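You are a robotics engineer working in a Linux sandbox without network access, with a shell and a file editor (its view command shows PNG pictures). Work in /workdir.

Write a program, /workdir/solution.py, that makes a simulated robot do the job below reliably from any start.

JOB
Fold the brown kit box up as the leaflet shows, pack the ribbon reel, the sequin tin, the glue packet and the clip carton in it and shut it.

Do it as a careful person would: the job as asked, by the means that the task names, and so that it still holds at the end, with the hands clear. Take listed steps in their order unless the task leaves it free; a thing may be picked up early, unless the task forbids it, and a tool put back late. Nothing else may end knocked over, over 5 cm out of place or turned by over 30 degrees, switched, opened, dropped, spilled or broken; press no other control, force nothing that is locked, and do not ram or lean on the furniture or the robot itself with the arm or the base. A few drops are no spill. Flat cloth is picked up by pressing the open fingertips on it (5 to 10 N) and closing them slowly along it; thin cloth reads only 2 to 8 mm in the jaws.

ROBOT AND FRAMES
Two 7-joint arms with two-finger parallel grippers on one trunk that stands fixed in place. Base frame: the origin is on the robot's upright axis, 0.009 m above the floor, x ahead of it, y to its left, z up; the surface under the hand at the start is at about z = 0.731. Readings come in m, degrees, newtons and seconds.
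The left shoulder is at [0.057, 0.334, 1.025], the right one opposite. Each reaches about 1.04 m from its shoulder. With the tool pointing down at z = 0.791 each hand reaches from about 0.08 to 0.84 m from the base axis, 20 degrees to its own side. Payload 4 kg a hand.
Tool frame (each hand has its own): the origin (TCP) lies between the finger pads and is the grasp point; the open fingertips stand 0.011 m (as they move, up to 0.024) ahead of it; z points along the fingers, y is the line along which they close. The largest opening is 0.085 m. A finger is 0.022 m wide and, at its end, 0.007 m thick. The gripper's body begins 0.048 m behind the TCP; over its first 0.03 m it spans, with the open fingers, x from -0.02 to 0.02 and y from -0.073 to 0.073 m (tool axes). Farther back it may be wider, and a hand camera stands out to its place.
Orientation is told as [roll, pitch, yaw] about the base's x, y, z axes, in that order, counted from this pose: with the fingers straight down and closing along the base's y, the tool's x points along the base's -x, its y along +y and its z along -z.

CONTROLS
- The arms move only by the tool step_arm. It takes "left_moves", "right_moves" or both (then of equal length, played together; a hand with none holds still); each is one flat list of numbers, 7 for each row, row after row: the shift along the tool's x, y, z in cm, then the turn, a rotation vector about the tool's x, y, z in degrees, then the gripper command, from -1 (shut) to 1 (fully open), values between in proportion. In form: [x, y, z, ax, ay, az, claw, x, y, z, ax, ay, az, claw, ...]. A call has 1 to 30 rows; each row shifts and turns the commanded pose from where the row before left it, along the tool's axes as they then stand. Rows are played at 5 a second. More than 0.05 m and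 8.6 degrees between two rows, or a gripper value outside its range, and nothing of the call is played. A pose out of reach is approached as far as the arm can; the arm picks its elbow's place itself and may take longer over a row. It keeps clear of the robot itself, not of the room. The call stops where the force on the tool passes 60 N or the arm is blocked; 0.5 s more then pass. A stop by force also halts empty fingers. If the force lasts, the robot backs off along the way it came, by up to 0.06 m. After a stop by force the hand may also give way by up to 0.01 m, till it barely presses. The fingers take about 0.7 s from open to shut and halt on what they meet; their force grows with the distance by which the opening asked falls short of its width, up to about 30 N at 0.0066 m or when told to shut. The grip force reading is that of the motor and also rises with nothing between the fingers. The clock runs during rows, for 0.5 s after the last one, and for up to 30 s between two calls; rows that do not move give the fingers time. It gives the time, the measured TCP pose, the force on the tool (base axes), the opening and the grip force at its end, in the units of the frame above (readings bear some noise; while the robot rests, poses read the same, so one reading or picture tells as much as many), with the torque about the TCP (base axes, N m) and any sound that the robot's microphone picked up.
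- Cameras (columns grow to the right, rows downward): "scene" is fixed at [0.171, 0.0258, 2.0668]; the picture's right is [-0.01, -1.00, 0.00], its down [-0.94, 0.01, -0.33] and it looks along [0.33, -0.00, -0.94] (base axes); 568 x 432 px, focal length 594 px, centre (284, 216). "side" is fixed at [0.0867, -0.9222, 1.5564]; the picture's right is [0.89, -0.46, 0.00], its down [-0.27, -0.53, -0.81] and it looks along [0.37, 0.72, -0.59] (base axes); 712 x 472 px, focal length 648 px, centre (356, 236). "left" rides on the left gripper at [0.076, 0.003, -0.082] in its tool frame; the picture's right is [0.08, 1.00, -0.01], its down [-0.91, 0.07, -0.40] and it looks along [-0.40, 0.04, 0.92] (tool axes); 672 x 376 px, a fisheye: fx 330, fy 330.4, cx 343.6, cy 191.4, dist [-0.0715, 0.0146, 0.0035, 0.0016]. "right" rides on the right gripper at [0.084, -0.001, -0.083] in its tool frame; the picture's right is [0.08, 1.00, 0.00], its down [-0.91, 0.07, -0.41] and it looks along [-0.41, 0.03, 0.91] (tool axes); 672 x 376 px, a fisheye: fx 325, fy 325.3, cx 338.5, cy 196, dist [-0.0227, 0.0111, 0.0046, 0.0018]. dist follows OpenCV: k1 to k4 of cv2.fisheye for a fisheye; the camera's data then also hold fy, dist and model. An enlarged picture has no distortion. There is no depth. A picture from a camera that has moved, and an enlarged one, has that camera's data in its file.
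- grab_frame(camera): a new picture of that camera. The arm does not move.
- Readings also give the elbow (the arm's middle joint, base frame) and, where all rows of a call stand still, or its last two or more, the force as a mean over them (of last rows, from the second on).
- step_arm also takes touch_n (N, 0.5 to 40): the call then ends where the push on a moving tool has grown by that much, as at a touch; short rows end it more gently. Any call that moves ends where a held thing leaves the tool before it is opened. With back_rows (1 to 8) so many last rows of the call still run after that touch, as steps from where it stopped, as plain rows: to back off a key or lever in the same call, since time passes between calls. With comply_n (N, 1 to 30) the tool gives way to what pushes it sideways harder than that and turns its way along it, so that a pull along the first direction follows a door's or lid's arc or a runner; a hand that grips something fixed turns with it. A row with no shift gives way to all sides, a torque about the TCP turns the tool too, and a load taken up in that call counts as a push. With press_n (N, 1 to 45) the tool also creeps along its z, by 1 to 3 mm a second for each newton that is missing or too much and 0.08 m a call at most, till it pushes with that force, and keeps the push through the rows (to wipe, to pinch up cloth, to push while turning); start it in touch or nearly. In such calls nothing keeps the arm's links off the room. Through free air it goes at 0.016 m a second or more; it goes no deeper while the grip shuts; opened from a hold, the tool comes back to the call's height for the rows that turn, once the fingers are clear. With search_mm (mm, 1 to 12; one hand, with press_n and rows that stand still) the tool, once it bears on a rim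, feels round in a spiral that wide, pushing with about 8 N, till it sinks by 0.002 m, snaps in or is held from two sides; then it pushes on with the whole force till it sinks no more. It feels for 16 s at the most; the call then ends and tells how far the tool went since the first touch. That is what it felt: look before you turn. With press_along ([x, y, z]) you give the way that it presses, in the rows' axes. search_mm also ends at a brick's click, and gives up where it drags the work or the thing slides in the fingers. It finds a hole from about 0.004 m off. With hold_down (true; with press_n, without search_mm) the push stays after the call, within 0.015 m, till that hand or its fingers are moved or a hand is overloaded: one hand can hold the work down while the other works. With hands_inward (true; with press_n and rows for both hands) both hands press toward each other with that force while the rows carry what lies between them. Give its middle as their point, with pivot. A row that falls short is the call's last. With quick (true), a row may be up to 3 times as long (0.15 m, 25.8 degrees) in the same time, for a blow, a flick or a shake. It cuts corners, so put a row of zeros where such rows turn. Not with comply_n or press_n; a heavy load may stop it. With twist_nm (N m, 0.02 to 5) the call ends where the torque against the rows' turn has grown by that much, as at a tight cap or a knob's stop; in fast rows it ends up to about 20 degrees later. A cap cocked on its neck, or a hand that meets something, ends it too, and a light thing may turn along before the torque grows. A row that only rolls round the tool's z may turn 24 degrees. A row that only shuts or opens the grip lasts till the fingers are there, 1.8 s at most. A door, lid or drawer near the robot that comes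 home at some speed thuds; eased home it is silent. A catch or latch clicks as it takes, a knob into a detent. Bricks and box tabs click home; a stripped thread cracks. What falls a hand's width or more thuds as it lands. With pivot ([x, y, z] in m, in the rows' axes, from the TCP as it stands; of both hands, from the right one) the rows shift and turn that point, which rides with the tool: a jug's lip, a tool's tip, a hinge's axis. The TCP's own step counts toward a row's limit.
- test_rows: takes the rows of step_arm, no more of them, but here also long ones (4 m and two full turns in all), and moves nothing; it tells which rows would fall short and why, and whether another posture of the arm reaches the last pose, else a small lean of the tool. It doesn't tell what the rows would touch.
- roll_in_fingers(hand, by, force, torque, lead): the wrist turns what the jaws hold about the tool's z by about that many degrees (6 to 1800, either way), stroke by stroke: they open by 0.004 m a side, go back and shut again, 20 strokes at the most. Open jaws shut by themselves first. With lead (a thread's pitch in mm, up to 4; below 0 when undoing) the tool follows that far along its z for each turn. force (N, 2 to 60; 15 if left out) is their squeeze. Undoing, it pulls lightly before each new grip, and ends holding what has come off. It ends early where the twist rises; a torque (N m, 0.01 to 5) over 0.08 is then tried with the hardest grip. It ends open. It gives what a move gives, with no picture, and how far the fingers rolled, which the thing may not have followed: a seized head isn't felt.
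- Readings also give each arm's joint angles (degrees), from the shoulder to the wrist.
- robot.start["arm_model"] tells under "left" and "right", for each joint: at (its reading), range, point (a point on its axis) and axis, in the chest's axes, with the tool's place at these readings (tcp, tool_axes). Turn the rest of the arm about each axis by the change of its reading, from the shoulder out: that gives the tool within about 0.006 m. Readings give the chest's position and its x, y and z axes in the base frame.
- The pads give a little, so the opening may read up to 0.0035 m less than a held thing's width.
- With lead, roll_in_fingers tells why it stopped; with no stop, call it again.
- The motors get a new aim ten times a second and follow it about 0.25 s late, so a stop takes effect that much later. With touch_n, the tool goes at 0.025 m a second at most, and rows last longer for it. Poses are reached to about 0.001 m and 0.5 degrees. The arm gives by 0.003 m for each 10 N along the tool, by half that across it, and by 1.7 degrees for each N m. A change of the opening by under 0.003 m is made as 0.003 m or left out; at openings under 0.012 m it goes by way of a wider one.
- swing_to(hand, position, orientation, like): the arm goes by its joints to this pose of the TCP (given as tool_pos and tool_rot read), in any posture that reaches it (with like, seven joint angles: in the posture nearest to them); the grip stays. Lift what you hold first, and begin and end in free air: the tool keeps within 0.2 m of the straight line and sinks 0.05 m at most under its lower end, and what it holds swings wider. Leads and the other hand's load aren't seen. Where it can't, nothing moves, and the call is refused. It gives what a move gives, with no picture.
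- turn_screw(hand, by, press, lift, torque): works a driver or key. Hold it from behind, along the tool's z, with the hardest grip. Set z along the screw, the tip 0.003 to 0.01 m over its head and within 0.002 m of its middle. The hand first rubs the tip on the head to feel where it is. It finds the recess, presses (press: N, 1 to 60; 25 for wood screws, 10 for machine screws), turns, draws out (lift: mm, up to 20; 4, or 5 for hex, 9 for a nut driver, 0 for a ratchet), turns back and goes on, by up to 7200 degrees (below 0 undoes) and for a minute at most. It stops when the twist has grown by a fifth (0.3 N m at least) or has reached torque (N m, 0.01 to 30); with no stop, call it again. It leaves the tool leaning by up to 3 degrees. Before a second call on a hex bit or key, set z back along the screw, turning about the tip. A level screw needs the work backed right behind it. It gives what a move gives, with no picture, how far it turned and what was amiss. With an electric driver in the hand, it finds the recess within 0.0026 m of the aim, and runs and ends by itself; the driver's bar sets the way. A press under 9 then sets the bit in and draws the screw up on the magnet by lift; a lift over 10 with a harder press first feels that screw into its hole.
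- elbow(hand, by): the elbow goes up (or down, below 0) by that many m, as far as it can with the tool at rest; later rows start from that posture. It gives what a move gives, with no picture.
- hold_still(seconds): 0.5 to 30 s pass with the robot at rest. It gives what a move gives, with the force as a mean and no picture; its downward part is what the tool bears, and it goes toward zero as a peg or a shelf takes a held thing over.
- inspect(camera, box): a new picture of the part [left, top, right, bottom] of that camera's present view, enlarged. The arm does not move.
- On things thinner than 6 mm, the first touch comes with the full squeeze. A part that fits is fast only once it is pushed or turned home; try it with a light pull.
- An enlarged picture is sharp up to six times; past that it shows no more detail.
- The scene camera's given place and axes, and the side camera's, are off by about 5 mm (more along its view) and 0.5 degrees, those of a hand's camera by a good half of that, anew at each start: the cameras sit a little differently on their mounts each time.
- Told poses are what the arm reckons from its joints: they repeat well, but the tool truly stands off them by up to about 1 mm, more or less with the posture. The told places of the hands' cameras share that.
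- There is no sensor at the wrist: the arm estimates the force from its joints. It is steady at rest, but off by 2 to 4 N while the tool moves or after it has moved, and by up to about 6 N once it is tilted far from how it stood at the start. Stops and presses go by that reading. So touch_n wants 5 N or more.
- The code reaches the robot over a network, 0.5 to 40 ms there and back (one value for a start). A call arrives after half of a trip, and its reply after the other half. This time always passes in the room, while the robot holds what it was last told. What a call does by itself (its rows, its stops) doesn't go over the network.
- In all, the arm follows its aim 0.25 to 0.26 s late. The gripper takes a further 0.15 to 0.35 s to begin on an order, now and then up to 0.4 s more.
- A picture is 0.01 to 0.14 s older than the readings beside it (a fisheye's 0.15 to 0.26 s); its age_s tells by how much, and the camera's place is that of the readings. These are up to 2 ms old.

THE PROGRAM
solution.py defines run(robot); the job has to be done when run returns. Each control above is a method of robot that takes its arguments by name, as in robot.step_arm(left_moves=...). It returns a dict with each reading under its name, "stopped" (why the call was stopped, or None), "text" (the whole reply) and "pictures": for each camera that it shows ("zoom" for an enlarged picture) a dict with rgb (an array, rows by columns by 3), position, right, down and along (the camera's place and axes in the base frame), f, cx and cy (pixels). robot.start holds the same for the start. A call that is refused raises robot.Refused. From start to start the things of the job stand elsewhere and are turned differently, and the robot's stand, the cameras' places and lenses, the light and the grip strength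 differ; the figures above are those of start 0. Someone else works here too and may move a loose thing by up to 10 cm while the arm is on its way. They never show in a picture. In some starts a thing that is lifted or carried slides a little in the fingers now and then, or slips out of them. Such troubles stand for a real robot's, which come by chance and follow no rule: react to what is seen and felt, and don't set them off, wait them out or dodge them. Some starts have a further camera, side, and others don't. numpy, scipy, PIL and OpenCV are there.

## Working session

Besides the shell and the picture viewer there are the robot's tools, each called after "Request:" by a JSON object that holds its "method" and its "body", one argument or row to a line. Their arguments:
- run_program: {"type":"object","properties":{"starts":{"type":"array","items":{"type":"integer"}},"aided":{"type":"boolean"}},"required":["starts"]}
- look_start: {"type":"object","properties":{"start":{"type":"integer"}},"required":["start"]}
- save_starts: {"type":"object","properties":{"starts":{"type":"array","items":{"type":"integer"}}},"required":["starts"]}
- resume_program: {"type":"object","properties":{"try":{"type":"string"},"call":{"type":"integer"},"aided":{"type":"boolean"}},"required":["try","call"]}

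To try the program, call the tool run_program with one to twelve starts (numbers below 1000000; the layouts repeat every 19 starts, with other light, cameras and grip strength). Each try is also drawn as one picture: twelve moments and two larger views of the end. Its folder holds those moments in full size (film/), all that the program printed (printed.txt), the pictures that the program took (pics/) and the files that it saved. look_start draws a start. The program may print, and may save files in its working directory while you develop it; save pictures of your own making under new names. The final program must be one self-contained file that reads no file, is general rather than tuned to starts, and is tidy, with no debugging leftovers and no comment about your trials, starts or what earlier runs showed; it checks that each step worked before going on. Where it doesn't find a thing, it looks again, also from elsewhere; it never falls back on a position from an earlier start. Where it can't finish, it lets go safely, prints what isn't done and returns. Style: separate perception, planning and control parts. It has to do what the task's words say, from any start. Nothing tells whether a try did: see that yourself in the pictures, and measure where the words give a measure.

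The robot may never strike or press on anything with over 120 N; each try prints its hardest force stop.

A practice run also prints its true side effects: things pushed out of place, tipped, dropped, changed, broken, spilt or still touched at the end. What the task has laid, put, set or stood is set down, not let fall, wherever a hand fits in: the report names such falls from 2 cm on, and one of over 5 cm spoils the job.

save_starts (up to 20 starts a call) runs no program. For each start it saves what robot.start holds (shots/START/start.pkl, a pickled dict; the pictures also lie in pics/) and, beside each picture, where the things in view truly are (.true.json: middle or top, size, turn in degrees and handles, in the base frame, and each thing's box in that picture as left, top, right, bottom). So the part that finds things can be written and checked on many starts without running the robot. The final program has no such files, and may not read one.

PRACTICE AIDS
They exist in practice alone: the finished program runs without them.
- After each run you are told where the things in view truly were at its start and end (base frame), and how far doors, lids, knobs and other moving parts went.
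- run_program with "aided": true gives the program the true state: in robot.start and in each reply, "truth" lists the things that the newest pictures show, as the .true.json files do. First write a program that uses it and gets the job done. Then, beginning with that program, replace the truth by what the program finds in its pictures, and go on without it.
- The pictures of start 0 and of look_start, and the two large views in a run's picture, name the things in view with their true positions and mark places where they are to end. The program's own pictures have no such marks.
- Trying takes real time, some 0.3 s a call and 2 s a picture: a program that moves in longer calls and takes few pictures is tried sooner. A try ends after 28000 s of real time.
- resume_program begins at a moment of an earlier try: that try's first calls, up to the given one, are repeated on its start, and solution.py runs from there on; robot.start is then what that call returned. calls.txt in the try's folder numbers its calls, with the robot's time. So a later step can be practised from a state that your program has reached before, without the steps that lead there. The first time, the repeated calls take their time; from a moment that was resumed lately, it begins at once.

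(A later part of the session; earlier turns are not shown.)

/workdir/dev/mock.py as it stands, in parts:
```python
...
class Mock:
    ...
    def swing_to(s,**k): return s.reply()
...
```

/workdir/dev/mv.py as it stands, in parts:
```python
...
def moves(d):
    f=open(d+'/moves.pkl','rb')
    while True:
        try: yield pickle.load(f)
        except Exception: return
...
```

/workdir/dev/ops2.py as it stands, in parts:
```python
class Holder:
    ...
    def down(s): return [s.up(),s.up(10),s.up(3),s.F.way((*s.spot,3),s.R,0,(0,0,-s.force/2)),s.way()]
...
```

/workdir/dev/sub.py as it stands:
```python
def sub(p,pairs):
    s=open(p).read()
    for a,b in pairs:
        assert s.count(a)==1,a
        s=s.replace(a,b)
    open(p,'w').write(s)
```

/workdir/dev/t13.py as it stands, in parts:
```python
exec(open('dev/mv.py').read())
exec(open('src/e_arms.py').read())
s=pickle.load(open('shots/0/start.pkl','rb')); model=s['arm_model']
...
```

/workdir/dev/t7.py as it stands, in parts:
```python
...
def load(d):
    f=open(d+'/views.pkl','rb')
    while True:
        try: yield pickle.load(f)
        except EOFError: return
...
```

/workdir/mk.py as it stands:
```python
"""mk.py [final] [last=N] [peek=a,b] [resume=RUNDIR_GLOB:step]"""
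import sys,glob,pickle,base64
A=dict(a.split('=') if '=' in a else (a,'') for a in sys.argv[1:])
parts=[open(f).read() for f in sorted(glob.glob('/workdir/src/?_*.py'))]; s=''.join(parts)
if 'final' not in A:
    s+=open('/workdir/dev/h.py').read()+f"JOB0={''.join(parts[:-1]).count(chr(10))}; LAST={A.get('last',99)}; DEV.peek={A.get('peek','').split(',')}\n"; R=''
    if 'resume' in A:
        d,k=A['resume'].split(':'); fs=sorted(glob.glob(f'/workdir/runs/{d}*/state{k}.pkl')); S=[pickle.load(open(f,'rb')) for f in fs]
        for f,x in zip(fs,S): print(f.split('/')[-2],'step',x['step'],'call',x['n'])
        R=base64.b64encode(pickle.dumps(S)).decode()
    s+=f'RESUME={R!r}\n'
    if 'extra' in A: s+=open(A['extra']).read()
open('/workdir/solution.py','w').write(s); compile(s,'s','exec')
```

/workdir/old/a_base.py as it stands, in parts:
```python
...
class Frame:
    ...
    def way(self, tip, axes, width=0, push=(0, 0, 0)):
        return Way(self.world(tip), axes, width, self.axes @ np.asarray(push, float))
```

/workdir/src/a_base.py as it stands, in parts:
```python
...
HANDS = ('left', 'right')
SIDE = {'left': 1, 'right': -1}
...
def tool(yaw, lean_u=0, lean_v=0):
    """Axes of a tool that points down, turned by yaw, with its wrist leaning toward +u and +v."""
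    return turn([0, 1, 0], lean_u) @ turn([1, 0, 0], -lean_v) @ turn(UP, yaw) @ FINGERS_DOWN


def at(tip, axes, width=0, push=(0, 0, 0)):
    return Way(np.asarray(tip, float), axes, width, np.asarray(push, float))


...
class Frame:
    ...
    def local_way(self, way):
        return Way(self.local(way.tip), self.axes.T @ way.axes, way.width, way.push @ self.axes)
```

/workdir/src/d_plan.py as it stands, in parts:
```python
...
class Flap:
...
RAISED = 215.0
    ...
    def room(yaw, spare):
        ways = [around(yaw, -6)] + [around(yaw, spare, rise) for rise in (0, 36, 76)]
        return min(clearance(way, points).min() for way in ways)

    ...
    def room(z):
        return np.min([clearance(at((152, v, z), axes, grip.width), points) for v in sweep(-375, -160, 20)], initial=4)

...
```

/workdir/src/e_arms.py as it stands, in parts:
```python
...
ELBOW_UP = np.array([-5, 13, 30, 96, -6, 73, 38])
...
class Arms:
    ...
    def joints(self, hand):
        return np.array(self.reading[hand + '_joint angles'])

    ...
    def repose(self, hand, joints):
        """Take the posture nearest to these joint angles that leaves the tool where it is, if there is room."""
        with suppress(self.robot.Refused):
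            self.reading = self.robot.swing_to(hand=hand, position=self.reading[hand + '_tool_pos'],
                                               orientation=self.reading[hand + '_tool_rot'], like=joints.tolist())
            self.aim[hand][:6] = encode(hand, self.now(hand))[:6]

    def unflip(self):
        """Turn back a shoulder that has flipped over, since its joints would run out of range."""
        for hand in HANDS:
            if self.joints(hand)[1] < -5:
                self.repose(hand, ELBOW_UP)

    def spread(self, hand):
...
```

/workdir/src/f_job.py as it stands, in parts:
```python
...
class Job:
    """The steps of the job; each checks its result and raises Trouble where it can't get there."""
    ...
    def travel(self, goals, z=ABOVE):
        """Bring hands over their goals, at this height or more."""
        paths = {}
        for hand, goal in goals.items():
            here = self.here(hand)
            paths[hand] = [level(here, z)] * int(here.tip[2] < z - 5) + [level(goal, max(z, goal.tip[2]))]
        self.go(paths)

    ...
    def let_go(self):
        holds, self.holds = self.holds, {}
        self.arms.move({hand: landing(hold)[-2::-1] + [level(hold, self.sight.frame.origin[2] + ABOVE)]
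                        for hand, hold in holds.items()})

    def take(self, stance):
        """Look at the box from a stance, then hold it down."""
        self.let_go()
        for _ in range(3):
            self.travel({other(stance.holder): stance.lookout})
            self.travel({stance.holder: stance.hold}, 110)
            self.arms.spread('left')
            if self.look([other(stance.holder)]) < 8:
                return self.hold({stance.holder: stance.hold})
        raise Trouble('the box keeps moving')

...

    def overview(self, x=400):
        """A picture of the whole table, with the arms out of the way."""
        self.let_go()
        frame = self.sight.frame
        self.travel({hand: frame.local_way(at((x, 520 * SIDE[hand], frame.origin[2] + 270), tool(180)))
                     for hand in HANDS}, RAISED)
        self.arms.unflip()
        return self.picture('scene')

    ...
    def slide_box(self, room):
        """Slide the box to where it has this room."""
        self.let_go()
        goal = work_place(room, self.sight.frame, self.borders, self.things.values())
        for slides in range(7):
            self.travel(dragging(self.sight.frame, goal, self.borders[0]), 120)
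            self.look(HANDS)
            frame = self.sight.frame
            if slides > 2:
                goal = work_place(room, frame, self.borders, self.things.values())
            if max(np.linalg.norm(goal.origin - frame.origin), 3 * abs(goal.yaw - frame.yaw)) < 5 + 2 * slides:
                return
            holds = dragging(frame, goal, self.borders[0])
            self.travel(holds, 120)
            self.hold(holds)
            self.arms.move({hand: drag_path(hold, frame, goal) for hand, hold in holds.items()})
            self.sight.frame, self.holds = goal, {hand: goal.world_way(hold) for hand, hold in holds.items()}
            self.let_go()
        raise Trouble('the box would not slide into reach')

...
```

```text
truly, parts that move: brown kit box inner wall turns from 90 (shut) to 0 (open) degrees: 0 at the start, 0 to 118.3 on the way, 88.2 at the end; brown kit box wall top turns from 90 (shut) to 0 (open) degrees: -0 at the start, -0.1 to 92.1 on the way, 91 at the end; brown kit box front wall turns from 90 (shut) to 0 (open) degrees: -0 at the start, -0.1 to 91.5 on the way, 89.4 at the end; brown kit box left front ear turns from 90 (shut) to 0 (open) degrees: -0 at the start, -9.6 to 155.5 on the way, 89.6 at the end; brown kit box right front ear turns from 90 (shut) to 0 (open) degrees: -0 at the start, -13 to 153.5 on the way, 89.6 at the end; brown kit box left lid wing turns from 90 (shut) to 0 (open) degrees: 0 at the start, 0 to 162.9 on the way, 96.3 at the end; brown kit box left back ear turns from 90 (shut) to 0 (open) degrees: 0 at the start, -9.6 to 150.8 on the way, 89.5 at the end; brown kit box lid turns from 90 (shut) to 0 (open) degrees: -0 at the start, -0 to 93.3 on the way, 93.3 at the end
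The box is folded, packed and shut.

start 249: the program ran to its end; ended at 657 s after 376 calls; force stops 0; side effects: none; picture: runs/084_start249/film.png
truly, at the start (base frame, m): brown kit box middle [0.464, 0.129, 0.75], turned 139.0 degrees; ribbon reel middle [0.392, 0.374, 0.757], turned -100.0 degrees; brown kit box inside top [0.463, 0.127, 0.751], turned 139.0 degrees; sequin tin middle [0.503, 0.413, 0.758], turned -72.0 degrees; glue packet middle [0.439, -0.256, 0.758], turned -85.0 degrees; clip carton middle [0.59, -0.278, 0.757], turned -80.0 degrees; brown kit box right front ear middle [0.457, 0.283, 0.75], turned to -0.0 degrees (shut 90.0, open 0.0); brown kit box left lid wing middle [0.393, -0.1, 0.75], turned to 0.0 degrees (shut 90.0, open 0.0); brown kit box left back ear middle [0.472, -0.024, 0.75], turned to 0.0 degrees (shut 90.0, open 0.0); brown kit box inner wall middle [0.572, 0.254, 0.75], turned to 0.0 degrees (shut 90.0, open 0.0); brown kit box wall top middle [0.554, 0.233, 0.75], turned to -0.0 degrees (shut 90.0, open 0.0); brown kit box front wall middle [0.536, 0.213, 0.75], turned to -0.0 degrees (shut 90.0, open 0.0); brown kit box lid middle [0.323, -0.035, 0.75], turned to -0.0 degrees (shut 90.0, open 0.0); brown kit box back wall middle [0.392, 0.045, 0.75], turned to -0.0 degrees (shut 90.0, open 0.0); brown kit box left side middle [0.544, 0.06, 0.75], turned to -0.0 degrees (shut 90.0, open 0.0); brown kit box right side middle [0.384, 0.198, 0.75], turned to 0.0 degrees (shut 90.0, open 0.0)
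truly, at the end (base frame, m): brown kit box middle [0.491, 0.145, 0.75], turned -176.0 degrees; ribbon reel middle [0.455, 0.163, 0.76], turned -70.0 degrees; brown kit box inside top [0.491, 0.144, 0.751], turned -176.0 degrees; sequin tin middle [0.52, 0.167, 0.761], turned -42.0 degrees; glue packet middle [0.466, 0.102, 0.761], turned 94.0 degrees; clip carton middle [0.526, 0.104, 0.76], turned -86.0 degrees; brown kit box wall top middle [0.486, 0.229, 0.798], turned to 91.3 degrees (shut 90.0, open 0.0); brown kit box front wall middle [0.485, 0.232, 0.774], turned to 89.4 degrees (shut 90.0, open 0.0); brown kit box inner wall middle [0.486, 0.225, 0.774], turned to 87.9 degrees (shut 90.0, open 0.0); brown kit box lid flap middle [0.486, 0.221, 0.771], turned to 86.1 degrees (shut 90.0, open 0.0); brown kit box right front ear middle [0.433, 0.225, 0.774], turned to 89.6 degrees (shut 90.0, open 0.0); brown kit box left front ear middle [0.538, 0.232, 0.774], turned to 89.6 degrees (shut 90.0, open 0.0); brown kit box lid middle [0.492, 0.139, 0.794], turned to 93.8 degrees (shut 90.0, open 0.0); brown kit box right lid wing middle [0.417, 0.136, 0.776], turned to 97.5 degrees (shut 90.0, open 0.0); brown kit box right side middle [0.41, 0.14, 0.774], turned to 89.5 degrees (shut 90.0, open 0.0); brown kit box left lid wing middle [0.565, 0.146, 0.776], turned to 100.1 degrees (shut 90.0, open 0.0)
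truly, parts that move: brown kit box right front ear turns from 90 (shut) to 0 (open) degrees: -0 at the start, -13.1 to 154 on the way, 89.6 at the end; brown kit box left lid wing turns from 90 (shut) to 0 (open) degrees: 0 at the start, 0 to 169.2 on the way, 100.1 at the end; brown kit box left back ear turns from 90 (shut) to 0 (open) degrees: 0 at the start, -9.7 to 150.6 on the way, 89.5 at the end; brown kit box inner wall turns from 90 (shut) to 0 (open) degrees: 0 at the start, 0 to 118 on the way, 87.9 at the end; brown kit box wall top turns from 90 (shut) to 0 (open) degrees: -0 at the start, -0.2 to 92.2 on the way, 91.3 at the end; brown kit box front wall turns from 90 (shut) to 0 (open) degrees: -0 at the start, -0.1 to 91.3 on the way, 89.4 at the end; brown kit box lid turns from 90 (shut) to 0 (open) degrees: -0 at the start, -0 to 93.8 on the way, 93.8 at the end; brown kit box back wall turns from 90 (shut) to 0 (open) degrees: -0 at the start, -0.1 to 90.5 on the way, 88.5 at the end
The box is folded, packed and shut.
```

```bash
cd /workdir; tail -n 75 runs/084_start245/calls.txt | awk '{printf "%s %s %s; ", $1,$2,$4}'; ls runs/084_start245/pics | tail -8
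```

```text
247 444.1 step_arm; 248 444.8 step_arm; 249 445.8 hold_still; 250 445.8 grab_frame; 251 446.6 step_arm; 252 448.6 step_arm; 253 449.7 step_arm; 254 450.7 hold_still; 255 450.7 grab_frame; 256 452.0 step_arm; 257 454.3 step_arm; 258 455.3 hold_still; 259 455.4 grab_frame; 260 457.5 step_arm; 261 458.8 step_arm; 262 461.8 step_arm; 263 462.8 hold_still; 264 462.8 grab_frame; 265 462.8 grab_frame; 266 463.8 step_arm; 267 465.8 step_arm; 268 467.3 step_arm; 269 468.8 step_arm; 270 469.5 step_arm; 271 470.5 hold_still; 272 470.5 grab_frame; 273 472.9 step_arm; 274 475.5 step_arm; 275 476.3 step_arm; 276 477.0 step_arm; 277 477.7 step_arm; 278 478.4 step_arm; 279 479.1 step_arm; 280 479.9 step_arm; 281 480.6 step_arm; 282 481.3 step_arm; 283 482.0 step_arm; 284 482.8 step_arm; 285 483.5 step_arm; 286 485.0 step_arm; 287 486.7 step_arm; 288 489.0 step_arm; 289 489.0 grab_frame; 290 491.9 step_arm; 291 493.6 step_arm; 292 494.3 step_arm; 293 495.1 step_arm; 294 495.8 step_arm; 295 496.5 step_arm; 296 497.2 step_arm; 297 497.9 step_arm; 298 498.7 step_arm; 299 499.4 step_arm; 300 500.1 step_arm; 301 500.8 step_arm; 302 501.6 step_arm; 303 503.8 step_arm; 304 505.5 step_arm; 305 507.4 step_arm; 306 507.4 grab_frame; 307 510.3 step_arm; 308 512.0 step_arm; 309 512.7 step_arm; 310 513.4 step_arm; 311 514.1 step_arm; 312 514.9 step_arm; 313 515.6 step_arm; 314 516.3 step_arm; 315 517.0 step_arm; 316 517.8 step_arm; 317 518.5 step_arm; 318 519.2 step_arm; 319 519.9 step_arm; 320 522.2 step_arm; 321 523.9 step_arm; 303_right.json
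303_right.png
311_left.json
311_left.png
328_scene.json
328_scene.png
345_scene.json
345_scene.png
```

View /workdir/runs/084_start245/film.png

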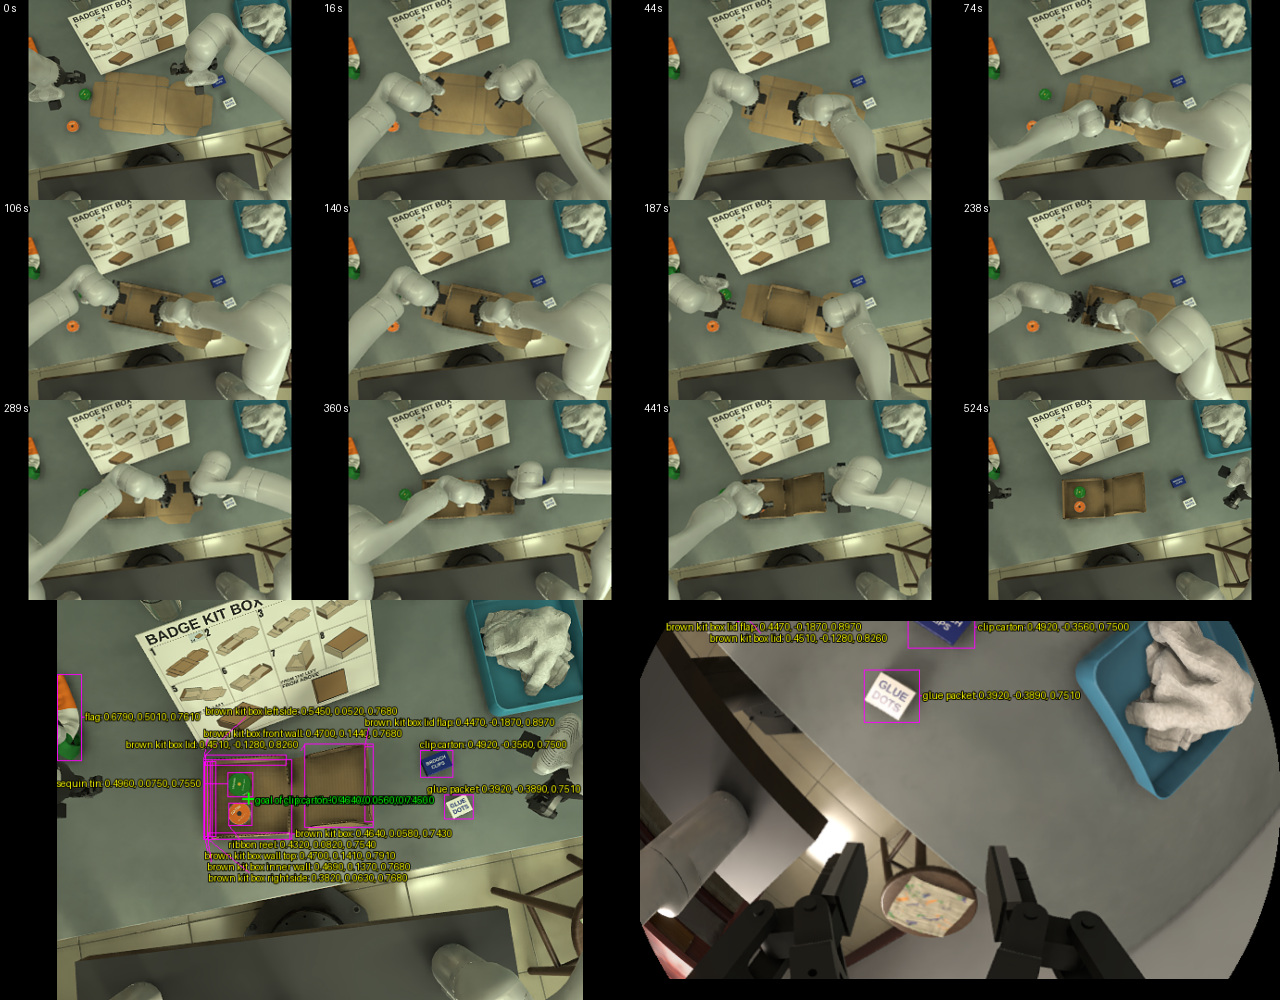

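```bash
cd /workdir && cat > solution.py <<'EOF'
def run(robot):
    print(robot.start['text'][:1500])
EOF
grep -n "class Inventory" -A95 src/c_sight.py; cat dev/t19.py
```

```text
280:class Inventory:
281-    """Keeps track of the things to pack."""
282-
283-    def __init__(self):
284-        self.things = {}
285-        self.fallen = set()
286-        self.edge = None
287-
288-    def others(self, name):
289-        return [thing for key, thing in self.things.items() if key != name]
290-
291-    def credit(self, name, place):
292-        """How likely a thing is to be at a place: not where another is, hardly off the table, most where it was."""
293-        if any(np.linalg.norm(place - thing.middle) < 15 for thing in self.others(name)):
294-            return 0
295-        if self.edge and (place - self.edge.point) @ self.edge.inward < 0:
296-            return 0.2
297-        return 1.5 if name in self.things and np.linalg.norm(place - self.things[name].middle) < 20 else 1
298-
299-    def find(self, view, name, near, reach, cell=1.0, shape=None):
300-        """Note and give the best match for a thing within reach of a place; a fallen one may show any face."""
301-        kind, points = KINDS[name], level_grid(near, reach, near[2], cell)
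302-        colours = view.colours(points)
303-        if not np.isfinite(colours).any():
304-            return None
305-        for face in kind.faces if name in self.fallen else kind.faces[:1]:
306-            thing = find_patch(colours, points, face, shape or kind.shape, partial(self.credit, name))
307-            if thing:
308-                self.things[name] = thing
309-                return thing
310-        return None
311-
312-
313-def crossing(lines):
314-    """The point nearest to lines that are each given by two points."""
315-    across = [np.eye(3) - np.outer(end - start, end - start) / np.sum((end - start) ** 2) for start, end in lines]
316-    last = lines[-1][1]
317-    misses = np.concatenate([part @ (end - last) for part, (_, end) in zip(across, lines)])
318-    return last + np.linalg.lstsq(np.vstack(across), misses, rcond=1e-3)[0]
319-
320-
exec(open('dev/t16.py').read().split('def job')[0])
import warnings; warnings.simplefilter('ignore')
around = np.concatenate([points + 14 * outward for points, outward in RIMS.values()])
ims=[]
for d in ('runs/059_start192','runs/072_start212'):
    fs=sorted(glob.glob(d+'/pics/*.png')); sc=[f for f in fs if 'scene' in f and '000_' not in f]
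    S=Sight(); v=view(sc[0]); ok=S.find_blank(v); row=[]
    for f in [f for f in fs if f>sc[0]][:2]:
        v=view(f); S.learn_card(v); c=v.colours(S.frame.world(around)[None])
        print(f,np.nanpercentile(np.linalg.norm(hue(c)-S.card[v.camera],axis=-1),[50,85,95,99]).round(2).tolist())
        im=v.rgb.astype(np.uint8).copy()
        for p in v.project(S.frame.world(around))[::2]:
            if np.all(np.abs(p)<2000): cv2.circle(im,tuple(p.astype(int).tolist()),1,(255,0,0))
        row.append(im)
    ims.append(np.hstack(row))
Image.fromarray(np.vstack(ims)).resize((1008,564)).save('/tmp/a.png')
```

Request:
{"method": "resume_program", "body": {
  "try": "084_start245",
  "call": 275
}}

```text
start 245: the program ran to its end; ended at 476 s after 0 calls; force stops 0; side effects: none; picture: runs/085_start245/film.png
truly, at the start (base frame, m): brown kit box middle [0.443, 0.017, 0.743], turned 167.0 degrees; ribbon reel middle [0.374, 0.291, 0.751], turned -83.0 degrees; brown kit box inside top [0.443, 0.015, 0.745], turned 167.0 degrees; sequin tin middle [0.505, 0.226, 0.752], turned -45.0 degrees; glue packet middle [0.392, -0.389, 0.751], turned -73.0 degrees; clip carton middle [0.492, -0.356, 0.75], turned -74.0 degrees; brown kit box left lid wing middle [0.488, -0.218, 0.743], turned to 0.0 degrees (shut 90.0, open 0.0); brown kit box left back ear middle [0.522, -0.114, 0.743], turned to 0.0 degrees (shut 90.0, open 0.0); brown kit box lid middle [0.396, -0.194, 0.743], turned to 0.0 degrees (shut 90.0, open 0.0); brown kit box inner wall middle [0.48, 0.178, 0.743], turned to 0.0 degrees (shut 90.0, open 0.0); brown kit box back wall middle [0.419, -0.091, 0.743], turned to -0.0 degrees (shut 90.0, open 0.0); brown kit box wall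 top middle [0.474, 0.152, 0.743], turned to -0.0 degrees (shut 90.0, open 0.0); brown kit box lid flap middle [0.373, -0.293, 0.743], turned to 0.0 degrees (shut 90.0, open 0.0); brown kit box front wall middle [0.468, 0.125, 0.743], turned to -0.0 degrees (shut 90.0, open 0.0); brown kit box left front ear middle [0.571, 0.103, 0.743], turned to -0.0 degrees (shut 90.0, open 0.0); brown kit box right front ear middle [0.365, 0.15, 0.743], turned to -0.0 degrees (shut 90.0, open 0.0)
truly, at the end (base frame, m): brown kit box middle [0.464, 0.058, 0.743], turned 176.0 degrees; ribbon reel middle [0.432, 0.082, 0.754], turned -53.0 degrees; brown kit box inside top [0.464, 0.056, 0.745], turned 176.0 degrees; sequin tin middle [0.496, 0.075, 0.755], turned -15.0 degrees; glue packet middle [0.392, -0.389, 0.751], turned -73.0 degrees; clip carton middle [0.492, -0.356, 0.75], turned -74.0 degrees; brown kit box lid flap middle [0.447, -0.187, 0.897], turned to 62.6 degrees (shut 90.0, open 0.0); brown kit box wall top middle [0.47, 0.141, 0.791], turned to 91.9 degrees (shut 90.0, open 0.0); brown kit box front wall middle [0.47, 0.144, 0.768], turned to 89.4 degrees (shut 90.0, open 0.0); brown kit box inner wall middle [0.469, 0.137, 0.768], turned to 87.3 degrees (shut 90.0, open 0.0); brown kit box right front ear middle [0.417, 0.145, 0.768], turned to 89.6 degrees (shut 90.0, open 0.0); brown kit box left front ear middle [0.522, 0.137, 0.768], turned to 89.6 degrees (shut 90.0, open 0.0); brown kit box right lid wing middle [0.378, -0.114, 0.842], turned to 97.8 degrees (shut 90.0, open 0.0); brown kit box lid middle [0.451, -0.128, 0.826], turned to -0.2 degrees (shut 90.0, open 0.0); brown kit box left lid wing middle [0.526, -0.124, 0.842], turned to 97.5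 degrees (shut 90.0, open 0.0); brown kit box right side middle [0.382, 0.063, 0.768], turned to 89.6 degrees (shut 90.0, open 0.0)
truly, parts that move: brown kit box left lid wing turns from 90 (shut) to 0 (open) degrees: 0 at the start, 0 to 164.6 on the way, 97.5 at the end; brown kit box left back ear turns from 90 (shut) to 0 (open) degrees: 0 at the start, -8.8 to 151.3 on the way, 85.5 at the end; brown kit box lid turns from 90 (shut) to 0 (open) degrees: 0 at the start, -0.4 to 11.4 on the way, -0.2 at the end; brown kit box inner wall turns from 90 (shut) to 0 (open) degrees: 0 at the start, 0 to 117.2 on the way, 87.3 at the end; brown kit box back wall turns from 90 (shut) to 0 (open) degrees: -0 at the start, -1.3 to 90.5 on the way, 39.6 at the end; brown kit box wall top turns from 90 (shut) to 0 (open) degrees: -0 at the start, -0.2 to 92.7 on the way, 91.9 at the end; brown kit box lid flap turns from 90 (shut) to 0 (open) degrees: 0 at the start, 0 to 107.6 on the way, 62.6 at the end; brown kit box front wall turns from 90 (shut) to 0 (open) degrees: -0 at the start, -0.1 to 92 on the way, 89.4 at the end
time: 476.3
left_tool_pos: [0.4801, 0.3045, 0.9814]
left_tool_rot: [-0.2, 0.4, 175.8]
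left_wrist_force: [1.7, 1.3, 1.6]
left_ft_torque: [-0.25, 0.24, -0.12]
left_width: 0.0
left_grip_force: 23.2
left_joint angles: [-22.6, 22.7, -36.5, 95.5, 14.8, 66.2, -13.5]
left_elbow: [0.204, 0.397, 1.4141]
right_tool_pos: [0.4013, -0.3528, 0.9782]
right_tool_rot: [0.2, 0.0, -107.9]
right_wrist_force: [-0.2, 1.0, 0.1]
right_ft_torque: [-0.13, 0.02, -0.11]
right_width: 0.054
right_grip_force: 0.0
right_joint angles: [-44.0, 75.0, -126.4, 108.8, -118.8, -117.3, 175.2]
right_elbow: [0.3412, -0.6229, 1.1378]
right hand out of reach, approached as far as the arm can: row 1 (row 1: joint 6, 7 at its end (1 is at the shoulder); short by 0.011 m and 6.0 degrees)
right joints allow a turn about the tool's z of: [360.0, 0.0]
chest position: [0.0001, -0.0001, 1.0248]
chest axes: [[1.0, 0.0, 0.0], [0.0, 1.0, 0.0], [0.0, 0.0, 1.0]]
```

```bash
cd /workdir && cp old/final_084.py solution.py
```

```text
(no output)
```

```bash
cd /workdir; cat > solution.py <<'EOF'
def run(robot):
    s = robot.start
    for k in ('right_tool_pos', 'right_tool_rot', 'right_joint angles', 'right_elbow', 'left_joint angles'):
        print(k, s[k])
    for like in ([-5, 13, 30, 96, -6, 73, 38], [-20, 40, -80, 96, 40, 80, -20]):
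        try:
            r = robot.swing_to(hand='right', position=s['right_tool_pos'], orientation=s['right_tool_rot'], like=like)
            print(r['text'][:1200]); break
        except robot.Refused as e:
            print('refused', e)
EOF
cat dev/mv.py | head -20; python3 - <<'EOF'
import pickle,glob,numpy as np
for f in sorted(glob.glob('/workdir/runs/05[4-6]*/moves.pkl')):
    o=[];fh=open(f,'rb')
    try:
        while 1: o.append(pickle.load(fh))
    except EOFError: pass
    s=f.split('/')[-2]
    for h in('left','right'):
        J=np.array([r[h+'_joint angles'] for n,a,r in o]); i=J[:,5].argmin()
        s+=f" | {h[0]} minj6 {J[i,5]:.0f} at {o[i][0]}/{o[-1][0]} rot {np.round(o[i][2][h+'_tool_rot']).astype(int).tolist()} j5 {J[:,4].min():.0f}..{J[:,4].max():.0f} j3 {J[:,2].min():.0f}..{J[:,2].max():.0f}"
    print(s)
EOF
```

```text
import pickle,numpy as np
np.set_printoptions(precision=1,suppress=True,linewidth=200)
def moves(d):
    f=open(d+'/moves.pkl','rb')
    while True:
        try: yield pickle.load(f)
        except Exception: return
exec(''.join(open('/workdir/src/'+f).read() for f in('a_base.py','b_box.py')))
def swivel(r,h):
    line=wrist(hand_state(r,h))-SHOULDER[h]; line/=np.linalg.norm(line); e=1000*np.array(r[h+'_elbow'])-SHOULDER[h]
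    out=SIDE[h]*np.cross(UP,line); out/=np.linalg.norm(out); up=UP-line*line[2]; up/=np.linalg.norm(up)
    return np.degrees(np.arctan2(e@out,e@up))
054_start1 | l minj6 -2 at 58/372 rot [20, 0, -112] j5 -18..77 j3 -96..19 | r minj6 1 at 331/372 rot [-37, 0, 170] j5 -81..32 j3 -38..47
054_start2 | l minj6 8 at 78/393 rot [20, 0, -117] j5 -42..66 j3 -98..54 | r minj6 14 at 146/393 rot [0, -30, 64] j5 -53..26 j3 -31..43
054_start7 | l minj6 6 at 58/329 rot [20, 0, -100] j5 -28..76 j3 -105..38 | r minj6 8 at 315/329 rot [-37, 0, 171] j5 -65..24 j3 -32..42
054_start9 | l minj6 15 at 78/375 rot [20, 0, -87] j5 -36..72 j3 -94..28 | r minj6 21 at 197/375 rot [0, 0, 93] j5 -59..25 j3 -30..36
055_start57 | l minj6 23 at 96/390 rot [20, 0, -83] j5 -26..64 j3 -85..18 | r minj6 25 at 205/390 rot [0, 0, 95] j5 -58..21 j3 -25..39
055_start60 | l minj6 13 at 66/394 rot [20, 0, -87] j5 -39..74 j3 -104..32 | r minj6 17 at 179/394 rot [0, 0, 87] j5 -53..47 j3 -54..29
055_start61 | l minj6 2 at 78/387 rot [20, 0, -102] j5 -53..62 j3 -81..45 | r minj6 29 at 171/387 rot [0, -10, 78] j5 -86..19 j3 -22..67
055_start63 | l minj6 17 at 74/438 rot [20, 0, -101] j5 -27..61 j3 -82..25 | r minj6 24 at 253/438 rot [0, 0, 86] j5 -56..35 j3 -56..38
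055_start65 | l minj6 22 at 74/407 rot [20, 0, -106] j5 -31..65 j3 -94..27 | r minj6 18 at 148/407 rot [0, -30, 74] j5 -62..39 j3 -47..36
055_start67 | l minj6 5 at 121/527 rot [2, -21, -75] j5 -48..59 j3 -87..38 | r minj6 12 at 113/527 rot [-20, 0, 106] j5 -54..33 j3 -42..27
055_start68 | l minj6 20 at 90/435 rot [20, 0, -110] j5 -42..66 j3 -94..38 | r minj6 22 at 181/435 rot [0, -10, 70] j5 -67..41 j3 -48..46
055_start69 | l minj6 23 at 109/397 rot [2, -21, -81] j5 -36..69 j3 -100..27 | r minj6 21 at 101/397 rot [-20, 0, 100] j5 -29..46 j3 -58..13
056_start79 | l minj6 13 at 78/373 rot [20, 0, -86] j5 -42..68 j3 -87..36 | r minj6 14 at 364/373 rot [-37, 0, 172] j5 -52..35 j3 -47..28
056_start82 | l minj6 16 at 76/371 rot [20, 0, -101] j5 -42..68 j3 -89..42 | r minj6 19 at 363/371 rot [-37, 0, 178] j5 -64..40 j3 -49..44
056_start87 | l minj6 19 at 85/390 rot [20, 0, -112] j5 -24..62 j3 -86..14 | r minj6 20 at 170/390 rot [-1, -10, 69] j5 -70..40 j3 -46..49
056_start90 | l minj6 22 at 152/364 rot [1, -21, -76] j5 -57..74 j3 -101..54 | r minj6 19 at 99/364 rot [-20, 0, 105] j5 -47..38 j3 -44..29
056_start91 | l minj6 15 at 76/359 rot [20, 0, -111] j5 -40..65 j3 -83..41 | r minj6 1 at 144/359 rot [0, -30, 69] j5 -62..37 j3 -45..36
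056_start92 | l minj6 16 at 236/375 rot [1, -20, -76] j5 -40..62 j3 -90..32 | r minj6 26 at 188/375 rot [0, 0, 104] j5 -54..33 j3 -36..33
056_start93 | l minj6 13 at 76/357 rot [20, 0, -109] j5 -49..54 j3 -65..52 | r minj6 9 at 161/357 rot [0, -10, 71] j5 -112..10 j3 -18..70
056_start94 | l minj6 8 at 85/376 rot [20, 0, -115] j5 -36..60 j3 -69..41 | r minj6 8 at 37/376 rot [0, -10, 56] j5 -59..50 j3 -61..50
```

Request:
{"method": "resume_program", "body": {
  "try": "084_start245",
  "call": 288
}}

```text
start 245: the program ran to its end; ended at 505 s after 1 calls; force stops 0; side effects: none; picture: runs/086_start245/film.png
truly, at the start (base frame, m): brown kit box middle [0.443, 0.017, 0.743], turned 167.0 degrees; ribbon reel middle [0.374, 0.291, 0.751], turned -83.0 degrees; brown kit box inside top [0.443, 0.015, 0.745], turned 167.0 degrees; sequin tin middle [0.505, 0.226, 0.752], turned -45.0 degrees; glue packet middle [0.392, -0.389, 0.751], turned -73.0 degrees; clip carton middle [0.492, -0.356, 0.75], turned -74.0 degrees; brown kit box left lid wing middle [0.488, -0.218, 0.743], turned to 0.0 degrees (shut 90.0, open 0.0); brown kit box left back ear middle [0.522, -0.114, 0.743], turned to 0.0 degrees (shut 90.0, open 0.0); brown kit box lid middle [0.396, -0.194, 0.743], turned to 0.0 degrees (shut 90.0, open 0.0); brown kit box inner wall middle [0.48, 0.178, 0.743], turned to 0.0 degrees (shut 90.0, open 0.0); brown kit box back wall middle [0.419, -0.091, 0.743], turned to -0.0 degrees (shut 90.0, open 0.0); brown kit box wall top middle [0.474, 0.152, 0.743], turned to -0.0 degrees (shut 90.0, open 0.0); brown kit box lid flap middle [0.373, -0.293, 0.743], turned to 0.0 degrees (shut 90.0, open 0.0); brown kit box front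 wall middle [0.468, 0.125, 0.743], turned to -0.0 degrees (shut 90.0, open 0.0); brown kit box left front ear middle [0.571, 0.103, 0.743], turned to -0.0 degrees (shut 90.0, open 0.0); brown kit box right front ear middle [0.365, 0.15, 0.743], turned to -0.0 degrees (shut 90.0, open 0.0)
truly, at the end (base frame, m): brown kit box middle [0.464, 0.058, 0.743], turned 176.0 degrees; ribbon reel middle [0.432, 0.082, 0.754], turned -53.0 degrees; brown kit box inside top [0.464, 0.056, 0.745], turned 176.0 degrees; sequin tin middle [0.496, 0.075, 0.755], turned -15.0 degrees; glue packet middle [0.392, -0.389, 0.751], turned -73.0 degrees; clip carton middle [0.492, -0.356, 0.75], turned -74.0 degrees; brown kit box lid flap middle [0.447, -0.187, 0.897], turned to 62.6 degrees (shut 90.0, open 0.0); flag middle [0.679, 0.501, 0.761], its own corners [[0.656, 0.423, 0.747], [0.618, 0.517, 0.743], [0.618, 0.583, 0.743], [0.777, 0.474, 0.744]], 36% lying open; white t-shirt middle [0.728, -0.591, 0.781], its own corners (two of the hem, then the upper outer ends) [[0.723, -0.529, 0.747], [0.732, -0.592, 0.747], [0.637, -0.637, 0.747], [0.802, -0.536, 0.747]], the middle of its top edge [0.731, -0.681, 0.749], 19% lying open; laundry tray middle [0.722, -0.59, 0.769], turned -86.0 degrees
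truly, parts that move: brown kit box left lid wing turns from 90 (shut) to 0 (open) degrees: 0 at the start, 0 to 97.5 on the way, 97.5 at the end; brown kit box left back ear turns from 90 (shut) to 0 (open) degrees: 0 at the start, 0 to 0 on the way, 0 at the end; brown kit box lid turns from 90 (shut) to 0 (open) degrees: 0 at the start, -0.2 to 0 on the way, -0.2 at the end; brown kit box inner wall turns from 90 (shut) to 0 (open) degrees: 0 at the start, 0 to 87.3 on the way, 87.3 at the end; brown kit box back wall turns from 90 (shut) to 0 (open) degrees: -0 at the start, -0 to -0 on the way, -0 at the end; brown kit box wall top turns from 90 (shut) to 0 (open) degrees: -0 at the start, -0 to 91.9 on the way, 91.9 at the end; brown kit box lid flap turns from 90 (shut) to 0 (open) degrees: 0 at the start, 0 to 62.6 on the way, 62.6 at the end; brown kit box front wall turns from 90 (shut) to 0 (open) degrees: -0 at the start, -0 to 89.4 on the way, 89.4 at the end
right_tool_pos [0.4006, -0.5212, 1.0383]
right_tool_rot [-0.1, -0.1, -180.0]
right_joint angles [-74.5, 57.4, -110.9, 92.7, -125.1, -106.0, 150.6]
right_elbow [0.1402, -0.6719, 1.2558]
left_joint angles [-53.4, 14.6, -31.0, 93.8, 7.9, 73.6, 21.3]
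time: 504.5
left_tool_pos: [0.4009, 0.5194, 1.0362]
left_tool_rot: [-0.2, 0.1, 179.7]
left_wrist_force: [0.4, 0.8, 0.7]
left_ft_torque: [-0.26, 0.06, -0.03]
left_width: 0.0
left_grip_force: 22.8
left_joint angles: [-53.4, 14.6, -31.0, 93.8, 7.9, 73.6, 21.3]
left_elbow: [0.116, 0.416, 1.4331]
right_tool_pos: [0.4001, -0.5218, 1.0385]
right_tool_rot: [-0.3, -0.2, 179.8]
right_wrist_force: [0.9, -0.5, 0.1]
right_ft_torque: [0.18, 0.16, -0.09]
right_width: 0.0
right_grip_force: 22.6
right_joint angles: [-5.7, 13.0, 30.3, 94.6, -6.9, 74.5, 37.1]
right_elbow: [0.157, -0.346, 1.4342]
chest position: [0.0, -0.0001, 1.0248]
chest axes: [[1.0, 0.0, 0.0001], [0.0, 1.0, 0.0], [-0.0001, 0.0, 1.0]]
```

```bash
cd /workdir && cp old/final_084.py solution.py
```

```text
(no output)
```

```bash
cd /workdir && python3 - <<'EOF'
exec(open('dev/mv.py').read())
import glob,itertools
for d in sorted(glob.glob('runs/05[4-6]*')+glob.glob('runs/07[3-7]*')):
    o=list(moves(d)) if glob.glob(d+'/moves.pkl') else []
    s=''
    for h in HANDS:
        bad=[n for n,a,r in o if min(r[h+'_joint angles'][1],r[h+'_joint angles'][5])<-5]
        if bad: s+=f' {h} {len(bad)} calls {bad[0]}..{bad[-1]} of {o[-1][0]}'
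    if s: print(d,s)
exec(open('dev/sub.py').read())
if 'def flipped' not in open('src/e_arms.py').read():
    sub('src/e_arms.py',[('''    def unflip(self):
        """Turn back a shoulder that has flipped over, since its joints would run out of range."""
        for hand in HANDS:
            if self.joints(hand)[1] < -5:
                self.repose(hand, ELBOW_UP)
''','''    def flipped(self):
        """The hands whose shoulder or wrist has flipped over, so that their joints would run out of range."""
        return [hand for hand in HANDS if self.joints(hand)[[1, 5]].min() < -5]
''')])
    sub('src/f_job.py',[('''    def take(self, stance):
        """Look at the box from a stance, then hold it down."""
        self.let_go()
''','''    def stand_aside(self, x=400):
        """Take the arms out of the way; there, one that has flipped over has room to turn back."""
        self.let_go()
        frame = self.sight.frame
        self.travel({hand: frame.local_way(at((x, 520 * SIDE[hand], frame.origin[2] + 270), tool(180)))
                     for hand in HANDS}, RAISED)
        for hand in self.arms.flipped():
            self.arms.repose(hand, ELBOW_UP)

    def free_arms(self):
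        self.let_go()
        if self.arms.flipped():
            self.stand_aside()

    def take(self, stance):
        """Look at the box from a stance, then hold it down."""
        self.free_arms()
'''),('''    def overview(self, x=400):
        """A picture of the whole table, with the arms out of the way."""
        self.let_go()
        frame = self.sight.frame
        self.travel({hand: frame.local_way(at((x, 520 * SIDE[hand], frame.origin[2] + 270), tool(180)))
                     for hand in HANDS}, RAISED)
        self.arms.unflip()
''','''    def overview(self, x=400):
        """A picture of the whole table."""
        self.stand_aside(x)
'''),('''        """Slide the box to where it has this room."""
        self.let_go()
''','''        """Slide the box to where it has this room."""
        self.free_arms()
''')])
EOF
diff -r src old/src_084 | grep -c '^[<>]'; cat dev/x_flip.py
```

```text
runs/073_start203  right 60 calls 153..242 of 243
runs/076_start108  right 7 calls 138..144 of 213
runs/076_start89  right 7 calls 138..144 of 214
34
_unflip=Arms.unflip
def _forced(self):
    if not hasattr(self,'done_flip'):
        self.done_flip=1; self.repose('right',np.array([94,-34,92,96,34,84,-5])); print('FORCED',self.joints('right'))
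    _unflip(self); print('AFTER',self.joints('right'))
Arms.unflip=_forced
```

```bash
cd /workdir; cat > dev/x_flip.py <<'EOF'

def _always(self):
    self.stand_aside(); self.nfree = getattr(self, 'nfree', 0) + 1
    hand = {3: 'left', 6: 'right'}.get(self.nfree)
    if hand:
        j = self.arms.joints(hand); j[4] -= 160 * np.sign(j[4]); j[5] *= -1; j[6] -= 180 * np.sign(j[6])
        self.arms.repose(hand, j); print('FORCED', hand, self.arms.joints(hand), self.arms.flipped())
        _free(self); print('AFTER', self.arms.joints(hand), self.arms.flipped())
_free, Job.free_arms = Job.free_arms, _always
EOF
python3 mk.py extra=dev/x_flip.py
```

```text
(no output)
```

Request:
{"method": "run_program", "body": {
  "starts": [245,241],
  "aided": true
}}

```text
start 245: the program ran to its end; ended at 819 s after 400 calls; force stops 0; side effects: none; picture: runs/087_start245/film.png
truly, at the start (base frame, m): brown kit box middle [0.443, 0.017, 0.743], turned 167.0 degrees; ribbon reel middle [0.374, 0.291, 0.751], turned -83.0 degrees; brown kit box inside top [0.443, 0.015, 0.745], turned 167.0 degrees; sequin tin middle [0.505, 0.226, 0.752], turned -45.0 degrees; glue packet middle [0.392, -0.389, 0.751], turned -73.0 degrees; clip carton middle [0.492, -0.356, 0.75], turned -74.0 degrees; brown kit box left lid wing middle [0.488, -0.218, 0.743], turned to 0.0 degrees (shut 90.0, open 0.0); brown kit box left back ear middle [0.522, -0.114, 0.743], turned to 0.0 degrees (shut 90.0, open 0.0); brown kit box lid middle [0.396, -0.194, 0.743], turned to 0.0 degrees (shut 90.0, open 0.0); brown kit box inner wall middle [0.48, 0.178, 0.743], turned to 0.0 degrees (shut 90.0, open 0.0); brown kit box back wall middle [0.419, -0.091, 0.743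], turned to -0.0 degrees (shut 90.0, open 0.0); brown kit box wall top middle [0.474, 0.152, 0.743], turned to -0.0 degrees (shut 90.0, open 0.0); brown kit box lid flap middle [0.373, -0.293, 0.743], turned to 0.0 degrees (shut 90.0, open 0.0); brown kit box front wall middle [0.468, 0.125, 0.743], turned to -0.0 degrees (shut 90.0, open 0.0); brown kit box left front ear middle [0.571, 0.103, 0.743], turned to -0.0 degrees (shut 90.0, open 0.0); brown kit box right front ear middle [0.365, 0.15, 0.743], turned to -0.0 degrees (shut 90.0, open 0.0)
truly, at the end (base frame, m): brown kit box middle [0.463, 0.061, 0.743], turned 176.0 degrees; ribbon reel middle [0.431, 0.084, 0.754], turned -54.0 degrees; brown kit box inside top [0.463, 0.06, 0.745], turned 176.0 degrees; sequin tin middle [0.495, 0.08, 0.755], turned -14.0 degrees; glue packet middle [0.432, 0.019, 0.754], turned -94.0 degrees; clip carton middle [0.492, 0.013, 0.753], turned -94.0 degrees; brown kit box wall top middle [0.468, 0.145, 0.791], turned to 91.5 degrees (shut 90.0, open 0.0); brown kit box front wall middle [0.469, 0.148, 0.768], turned to 89.4 degrees (shut 90.0, open 0.0); brown kit box inner wall middle [0.468, 0.141, 0.768], turned to 87.6 degrees (shut 90.0, open 0.0); brown kit box lid flap middle [0.468, 0.136, 0.765], turned to 84.9 degrees (shut 90.0, open 0.0); brown kit box right front ear middle [0.416, 0.148, 0.768], turned to 89.6 degrees (shut 90.0, open 0.0); brown kit box left front ear middle [0.521, 0.141, 0.768], turned to 89.6 degrees (shut 90.0, open 0.0); brown kit box lid middle [0.462, 0.054, 0.788], turned to 94.8 degrees (shut 90.0, open 0.0); brown kit box right side middle [0.381, 0.067, 0.768], turned to 89.6 degrees (shut 90.0, open 0.0); brown kit box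 right lid wing middle [0.388, 0.062, 0.77], turned to 96.8 degrees (shut 90.0, open 0.0); brown kit box left side middle [0.544, 0.056, 0.768], turned to 89.6 degrees (shut 90.0, open 0.0)
truly, parts that move: brown kit box left lid wing turns from 90 (shut) to 0 (open) degrees: 0 at the start, 0 to 165.4 on the way, 97.7 at the end; brown kit box left back ear turns from 90 (shut) to 0 (open) degrees: 0 at the start, -7.5 to 151 on the way, 89.4 at the end; brown kit box lid turns from 90 (shut) to 0 (open) degrees: 0 at the start, 0 to 94.8 on the way, 94.8 at the end; brown kit box inner wall turns from 90 (shut) to 0 (open) degrees: 0 at the start, 0 to 118.3 on the way, 87.6 at the end; brown kit box back wall turns from 90 (shut) to 0 (open) degrees: -0 at the start, -0.7 to 90.5 on the way, 87.6 at the end; brown kit box wall top turns from 90 (shut) to 0 (open) degrees: -0 at the start, -0 to 92.3 on the way, 91.5 at the end; brown kit box lid flap turns from 90 (shut) to 0 (open) degrees: 0 at the start, 0 to 106.8 on the way, 84.9 at the end; brown kit box front wall turns from 90 (shut) to 0 (open) degrees: -0 at the start, -0.1 to 91.6 on the way, 89.4 at the end
FORCED left [ -75.6   24.5  -66.8   93.6 -156.8  -77.1 -174.4] ['left']
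AFTER [-7.4 12.7 28.3 95.3 -6.6 73.7 36.6] []
Could not fold the front wall: the box is not seen as it should be.
Could not fold the front wall: the box is not seen as it should be.
FORCED right [ -12.1   12.5   21.9   95.3  174.7  -73.1 -144.8] ['right']
AFTER [-6.6 12.7 28.6 95.2 -6.4 73.8 36.3] []
The box is folded, packed and shut.

start 241: the program ran to its end; ended at 780 s after 400 calls; force stops 0; side effects: none; picture: runs/087_start241/film.png
truly, at the start (base frame, m): brown kit box middle [0.373, -0.049, 0.748], turned 175.0 degrees; ribbon reel middle [0.38, 0.196, 0.756], turned -91.0 degrees; brown kit box inside top [0.373, -0.05, 0.749], turned 175.0 degrees; sequin tin middle [0.483, 0.193, 0.756], turned -134.0 degrees; glue packet middle [0.317, -0.467, 0.756], turned -84.0 degrees; clip carton middle [0.434, -0.461, 0.755], turned -71.0 degrees; brown kit box left front ear middle [0.487, 0.055, 0.748], turned to -0.0 degrees (shut 90.0, open 0.0); brown kit box front wall middle [0.382, 0.062, 0.748], turned to -0.0 degrees (shut 90.0, open 0.0); brown kit box wall top middle [0.384, 0.089, 0.748], turned to -0.0 degrees (shut 90.0, open 0.0); brown kit box inner wall middle [0.386, 0.116, 0.748], turned to 0.0 degrees (shut 90.0, open 0.0); brown kit box left side middle [0.478, -0.057, 0.748], turned to 0.0 degrees (shut 90.0, open 0.0); brown kit box lid flap middle [0.347, -0.365, 0.748], turned to 0.0 degrees (shut 90.0, open 0.0); brown kit box right front ear middle [0.277, 0.072, 0.748], turned to -0.0 degrees (shut 90.0, open 0.0); white t-shirt middle [0.594, -0.68, 0.785], its own corners (two of the hem, then the upper outer ends) [[0.6, -0.618, 0.752], [0.598, -0.681, 0.752], [0.497, -0.71, 0.752], [0.676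, -0.638, 0.752]], the middle of its top edge [0.583, -0.77, 0.754], 19% lying open; brown kit box left lid wing middle [0.45, -0.275, 0.748], turned to 0.0 degrees (shut 90.0, open 0.0); brown kit box right side middle [0.267, -0.04, 0.748], turned to 0.0 degrees (shut 90.0, open 0.0)
truly, at the end (base frame, m): brown kit box middle [0.464, 0.072, 0.748], turned 165.0 degrees; ribbon reel middle [0.439, 0.1, 0.759], turned -60.0 degrees; brown kit box inside top [0.464, 0.07, 0.749], turned 165.0 degrees; sequin tin middle [0.498, 0.083, 0.759], turned -43.0 degrees; glue packet middle [0.426, 0.037, 0.759], turned -105.0 degrees; clip carton middle [0.482, 0.016, 0.758], turned 75.0 degrees; brown kit box wall top middle [0.486, 0.152, 0.796], turned to 90.5 degrees (shut 90.0, open 0.0); brown kit box front wall middle [0.487, 0.156, 0.772], turned to 89.4 degrees (shut 90.0, open 0.0); brown kit box inner wall middle [0.485, 0.149, 0.772], turned to 88.6 degrees (shut 90.0, open 0.0); brown kit box lid flap middle [0.484, 0.145, 0.77], turned to 86.7 degrees (shut 90.0, open 0.0); brown kit box left front ear middle [0.536, 0.139, 0.772], turned to 89.6 degrees (shut 90.0, open 0.0); brown kit box right front ear middle [0.435, 0.166, 0.772], turned to 89.6 degrees (shut 90.0, open 0.0); brown kit box lid middle [0.463, 0.066, 0.793], turned to 93.3 degrees (shut 90.0, open 0.0); tumbler middle [0.5, 0.422, 0.792], turned -113.0 degrees; brown kit box left lid wing middle [0.535, 0.049, 0.774], turned to 98.0 degrees (shut 90.0, open 0.0); brown kit box right lid wing middle [0.391, 0.088, 0.774], turned to 96.8 degrees (shut 90.0, open 0.0)
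truly, parts that move: brown kit box left front ear turns from 90 (shut) to 0 (open) degrees: -0 at the start, -8.3 to 155.3 on the way, 89.6 at the end; brown kit box front wall turns from 90 (shut) to 0 (open) degrees: -0 at the start, -0.1 to 91.3 on the way, 89.4 at the end; brown kit box wall top turns from 90 (shut) to 0 (open) degrees: -0 at the start, -0 to 91.3 on the way, 90.5 at the end; brown kit box inner wall turns from 90 (shut) to 0 (open) degrees: 0 at the start, 0 to 116.5 on the way, 88.6 at the end; brown kit box left side turns from 90 (shut) to 0 (open) degrees: 0 at the start, 0 to 138.5 on the way, 89.5 at the end; brown kit box lid flap turns from 90 (shut) to 0 (open) degrees: 0 at the start, 0 to 108.1 on the way, 86.7 at the end; brown kit box right front ear turns from 90 (shut) to 0 (open) degrees: -0 at the start, -12.4 to 153.8 on the way, 89.6 at the end; brown kit box left lid wing turns from 90 (shut) to 0 (open) degrees: 0 at the start, 0 to 165.7 on the way, 98 at the end
FORCED left [ -69.3   19.2  -54.1   93.  -164.1  -75.9 -167.5] ['left']
AFTER [-8.  12.2 26.7 94.7 -5.6 74.4 35.4] []
FORCED right [ -10.1   11.9   24.    95.1  175.   -73.9 -144.8] ['right']
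AFTER [-7.4 12.  27.  95.  -5.4 74.2 35.8] []
The box is folded, packed and shut.
```

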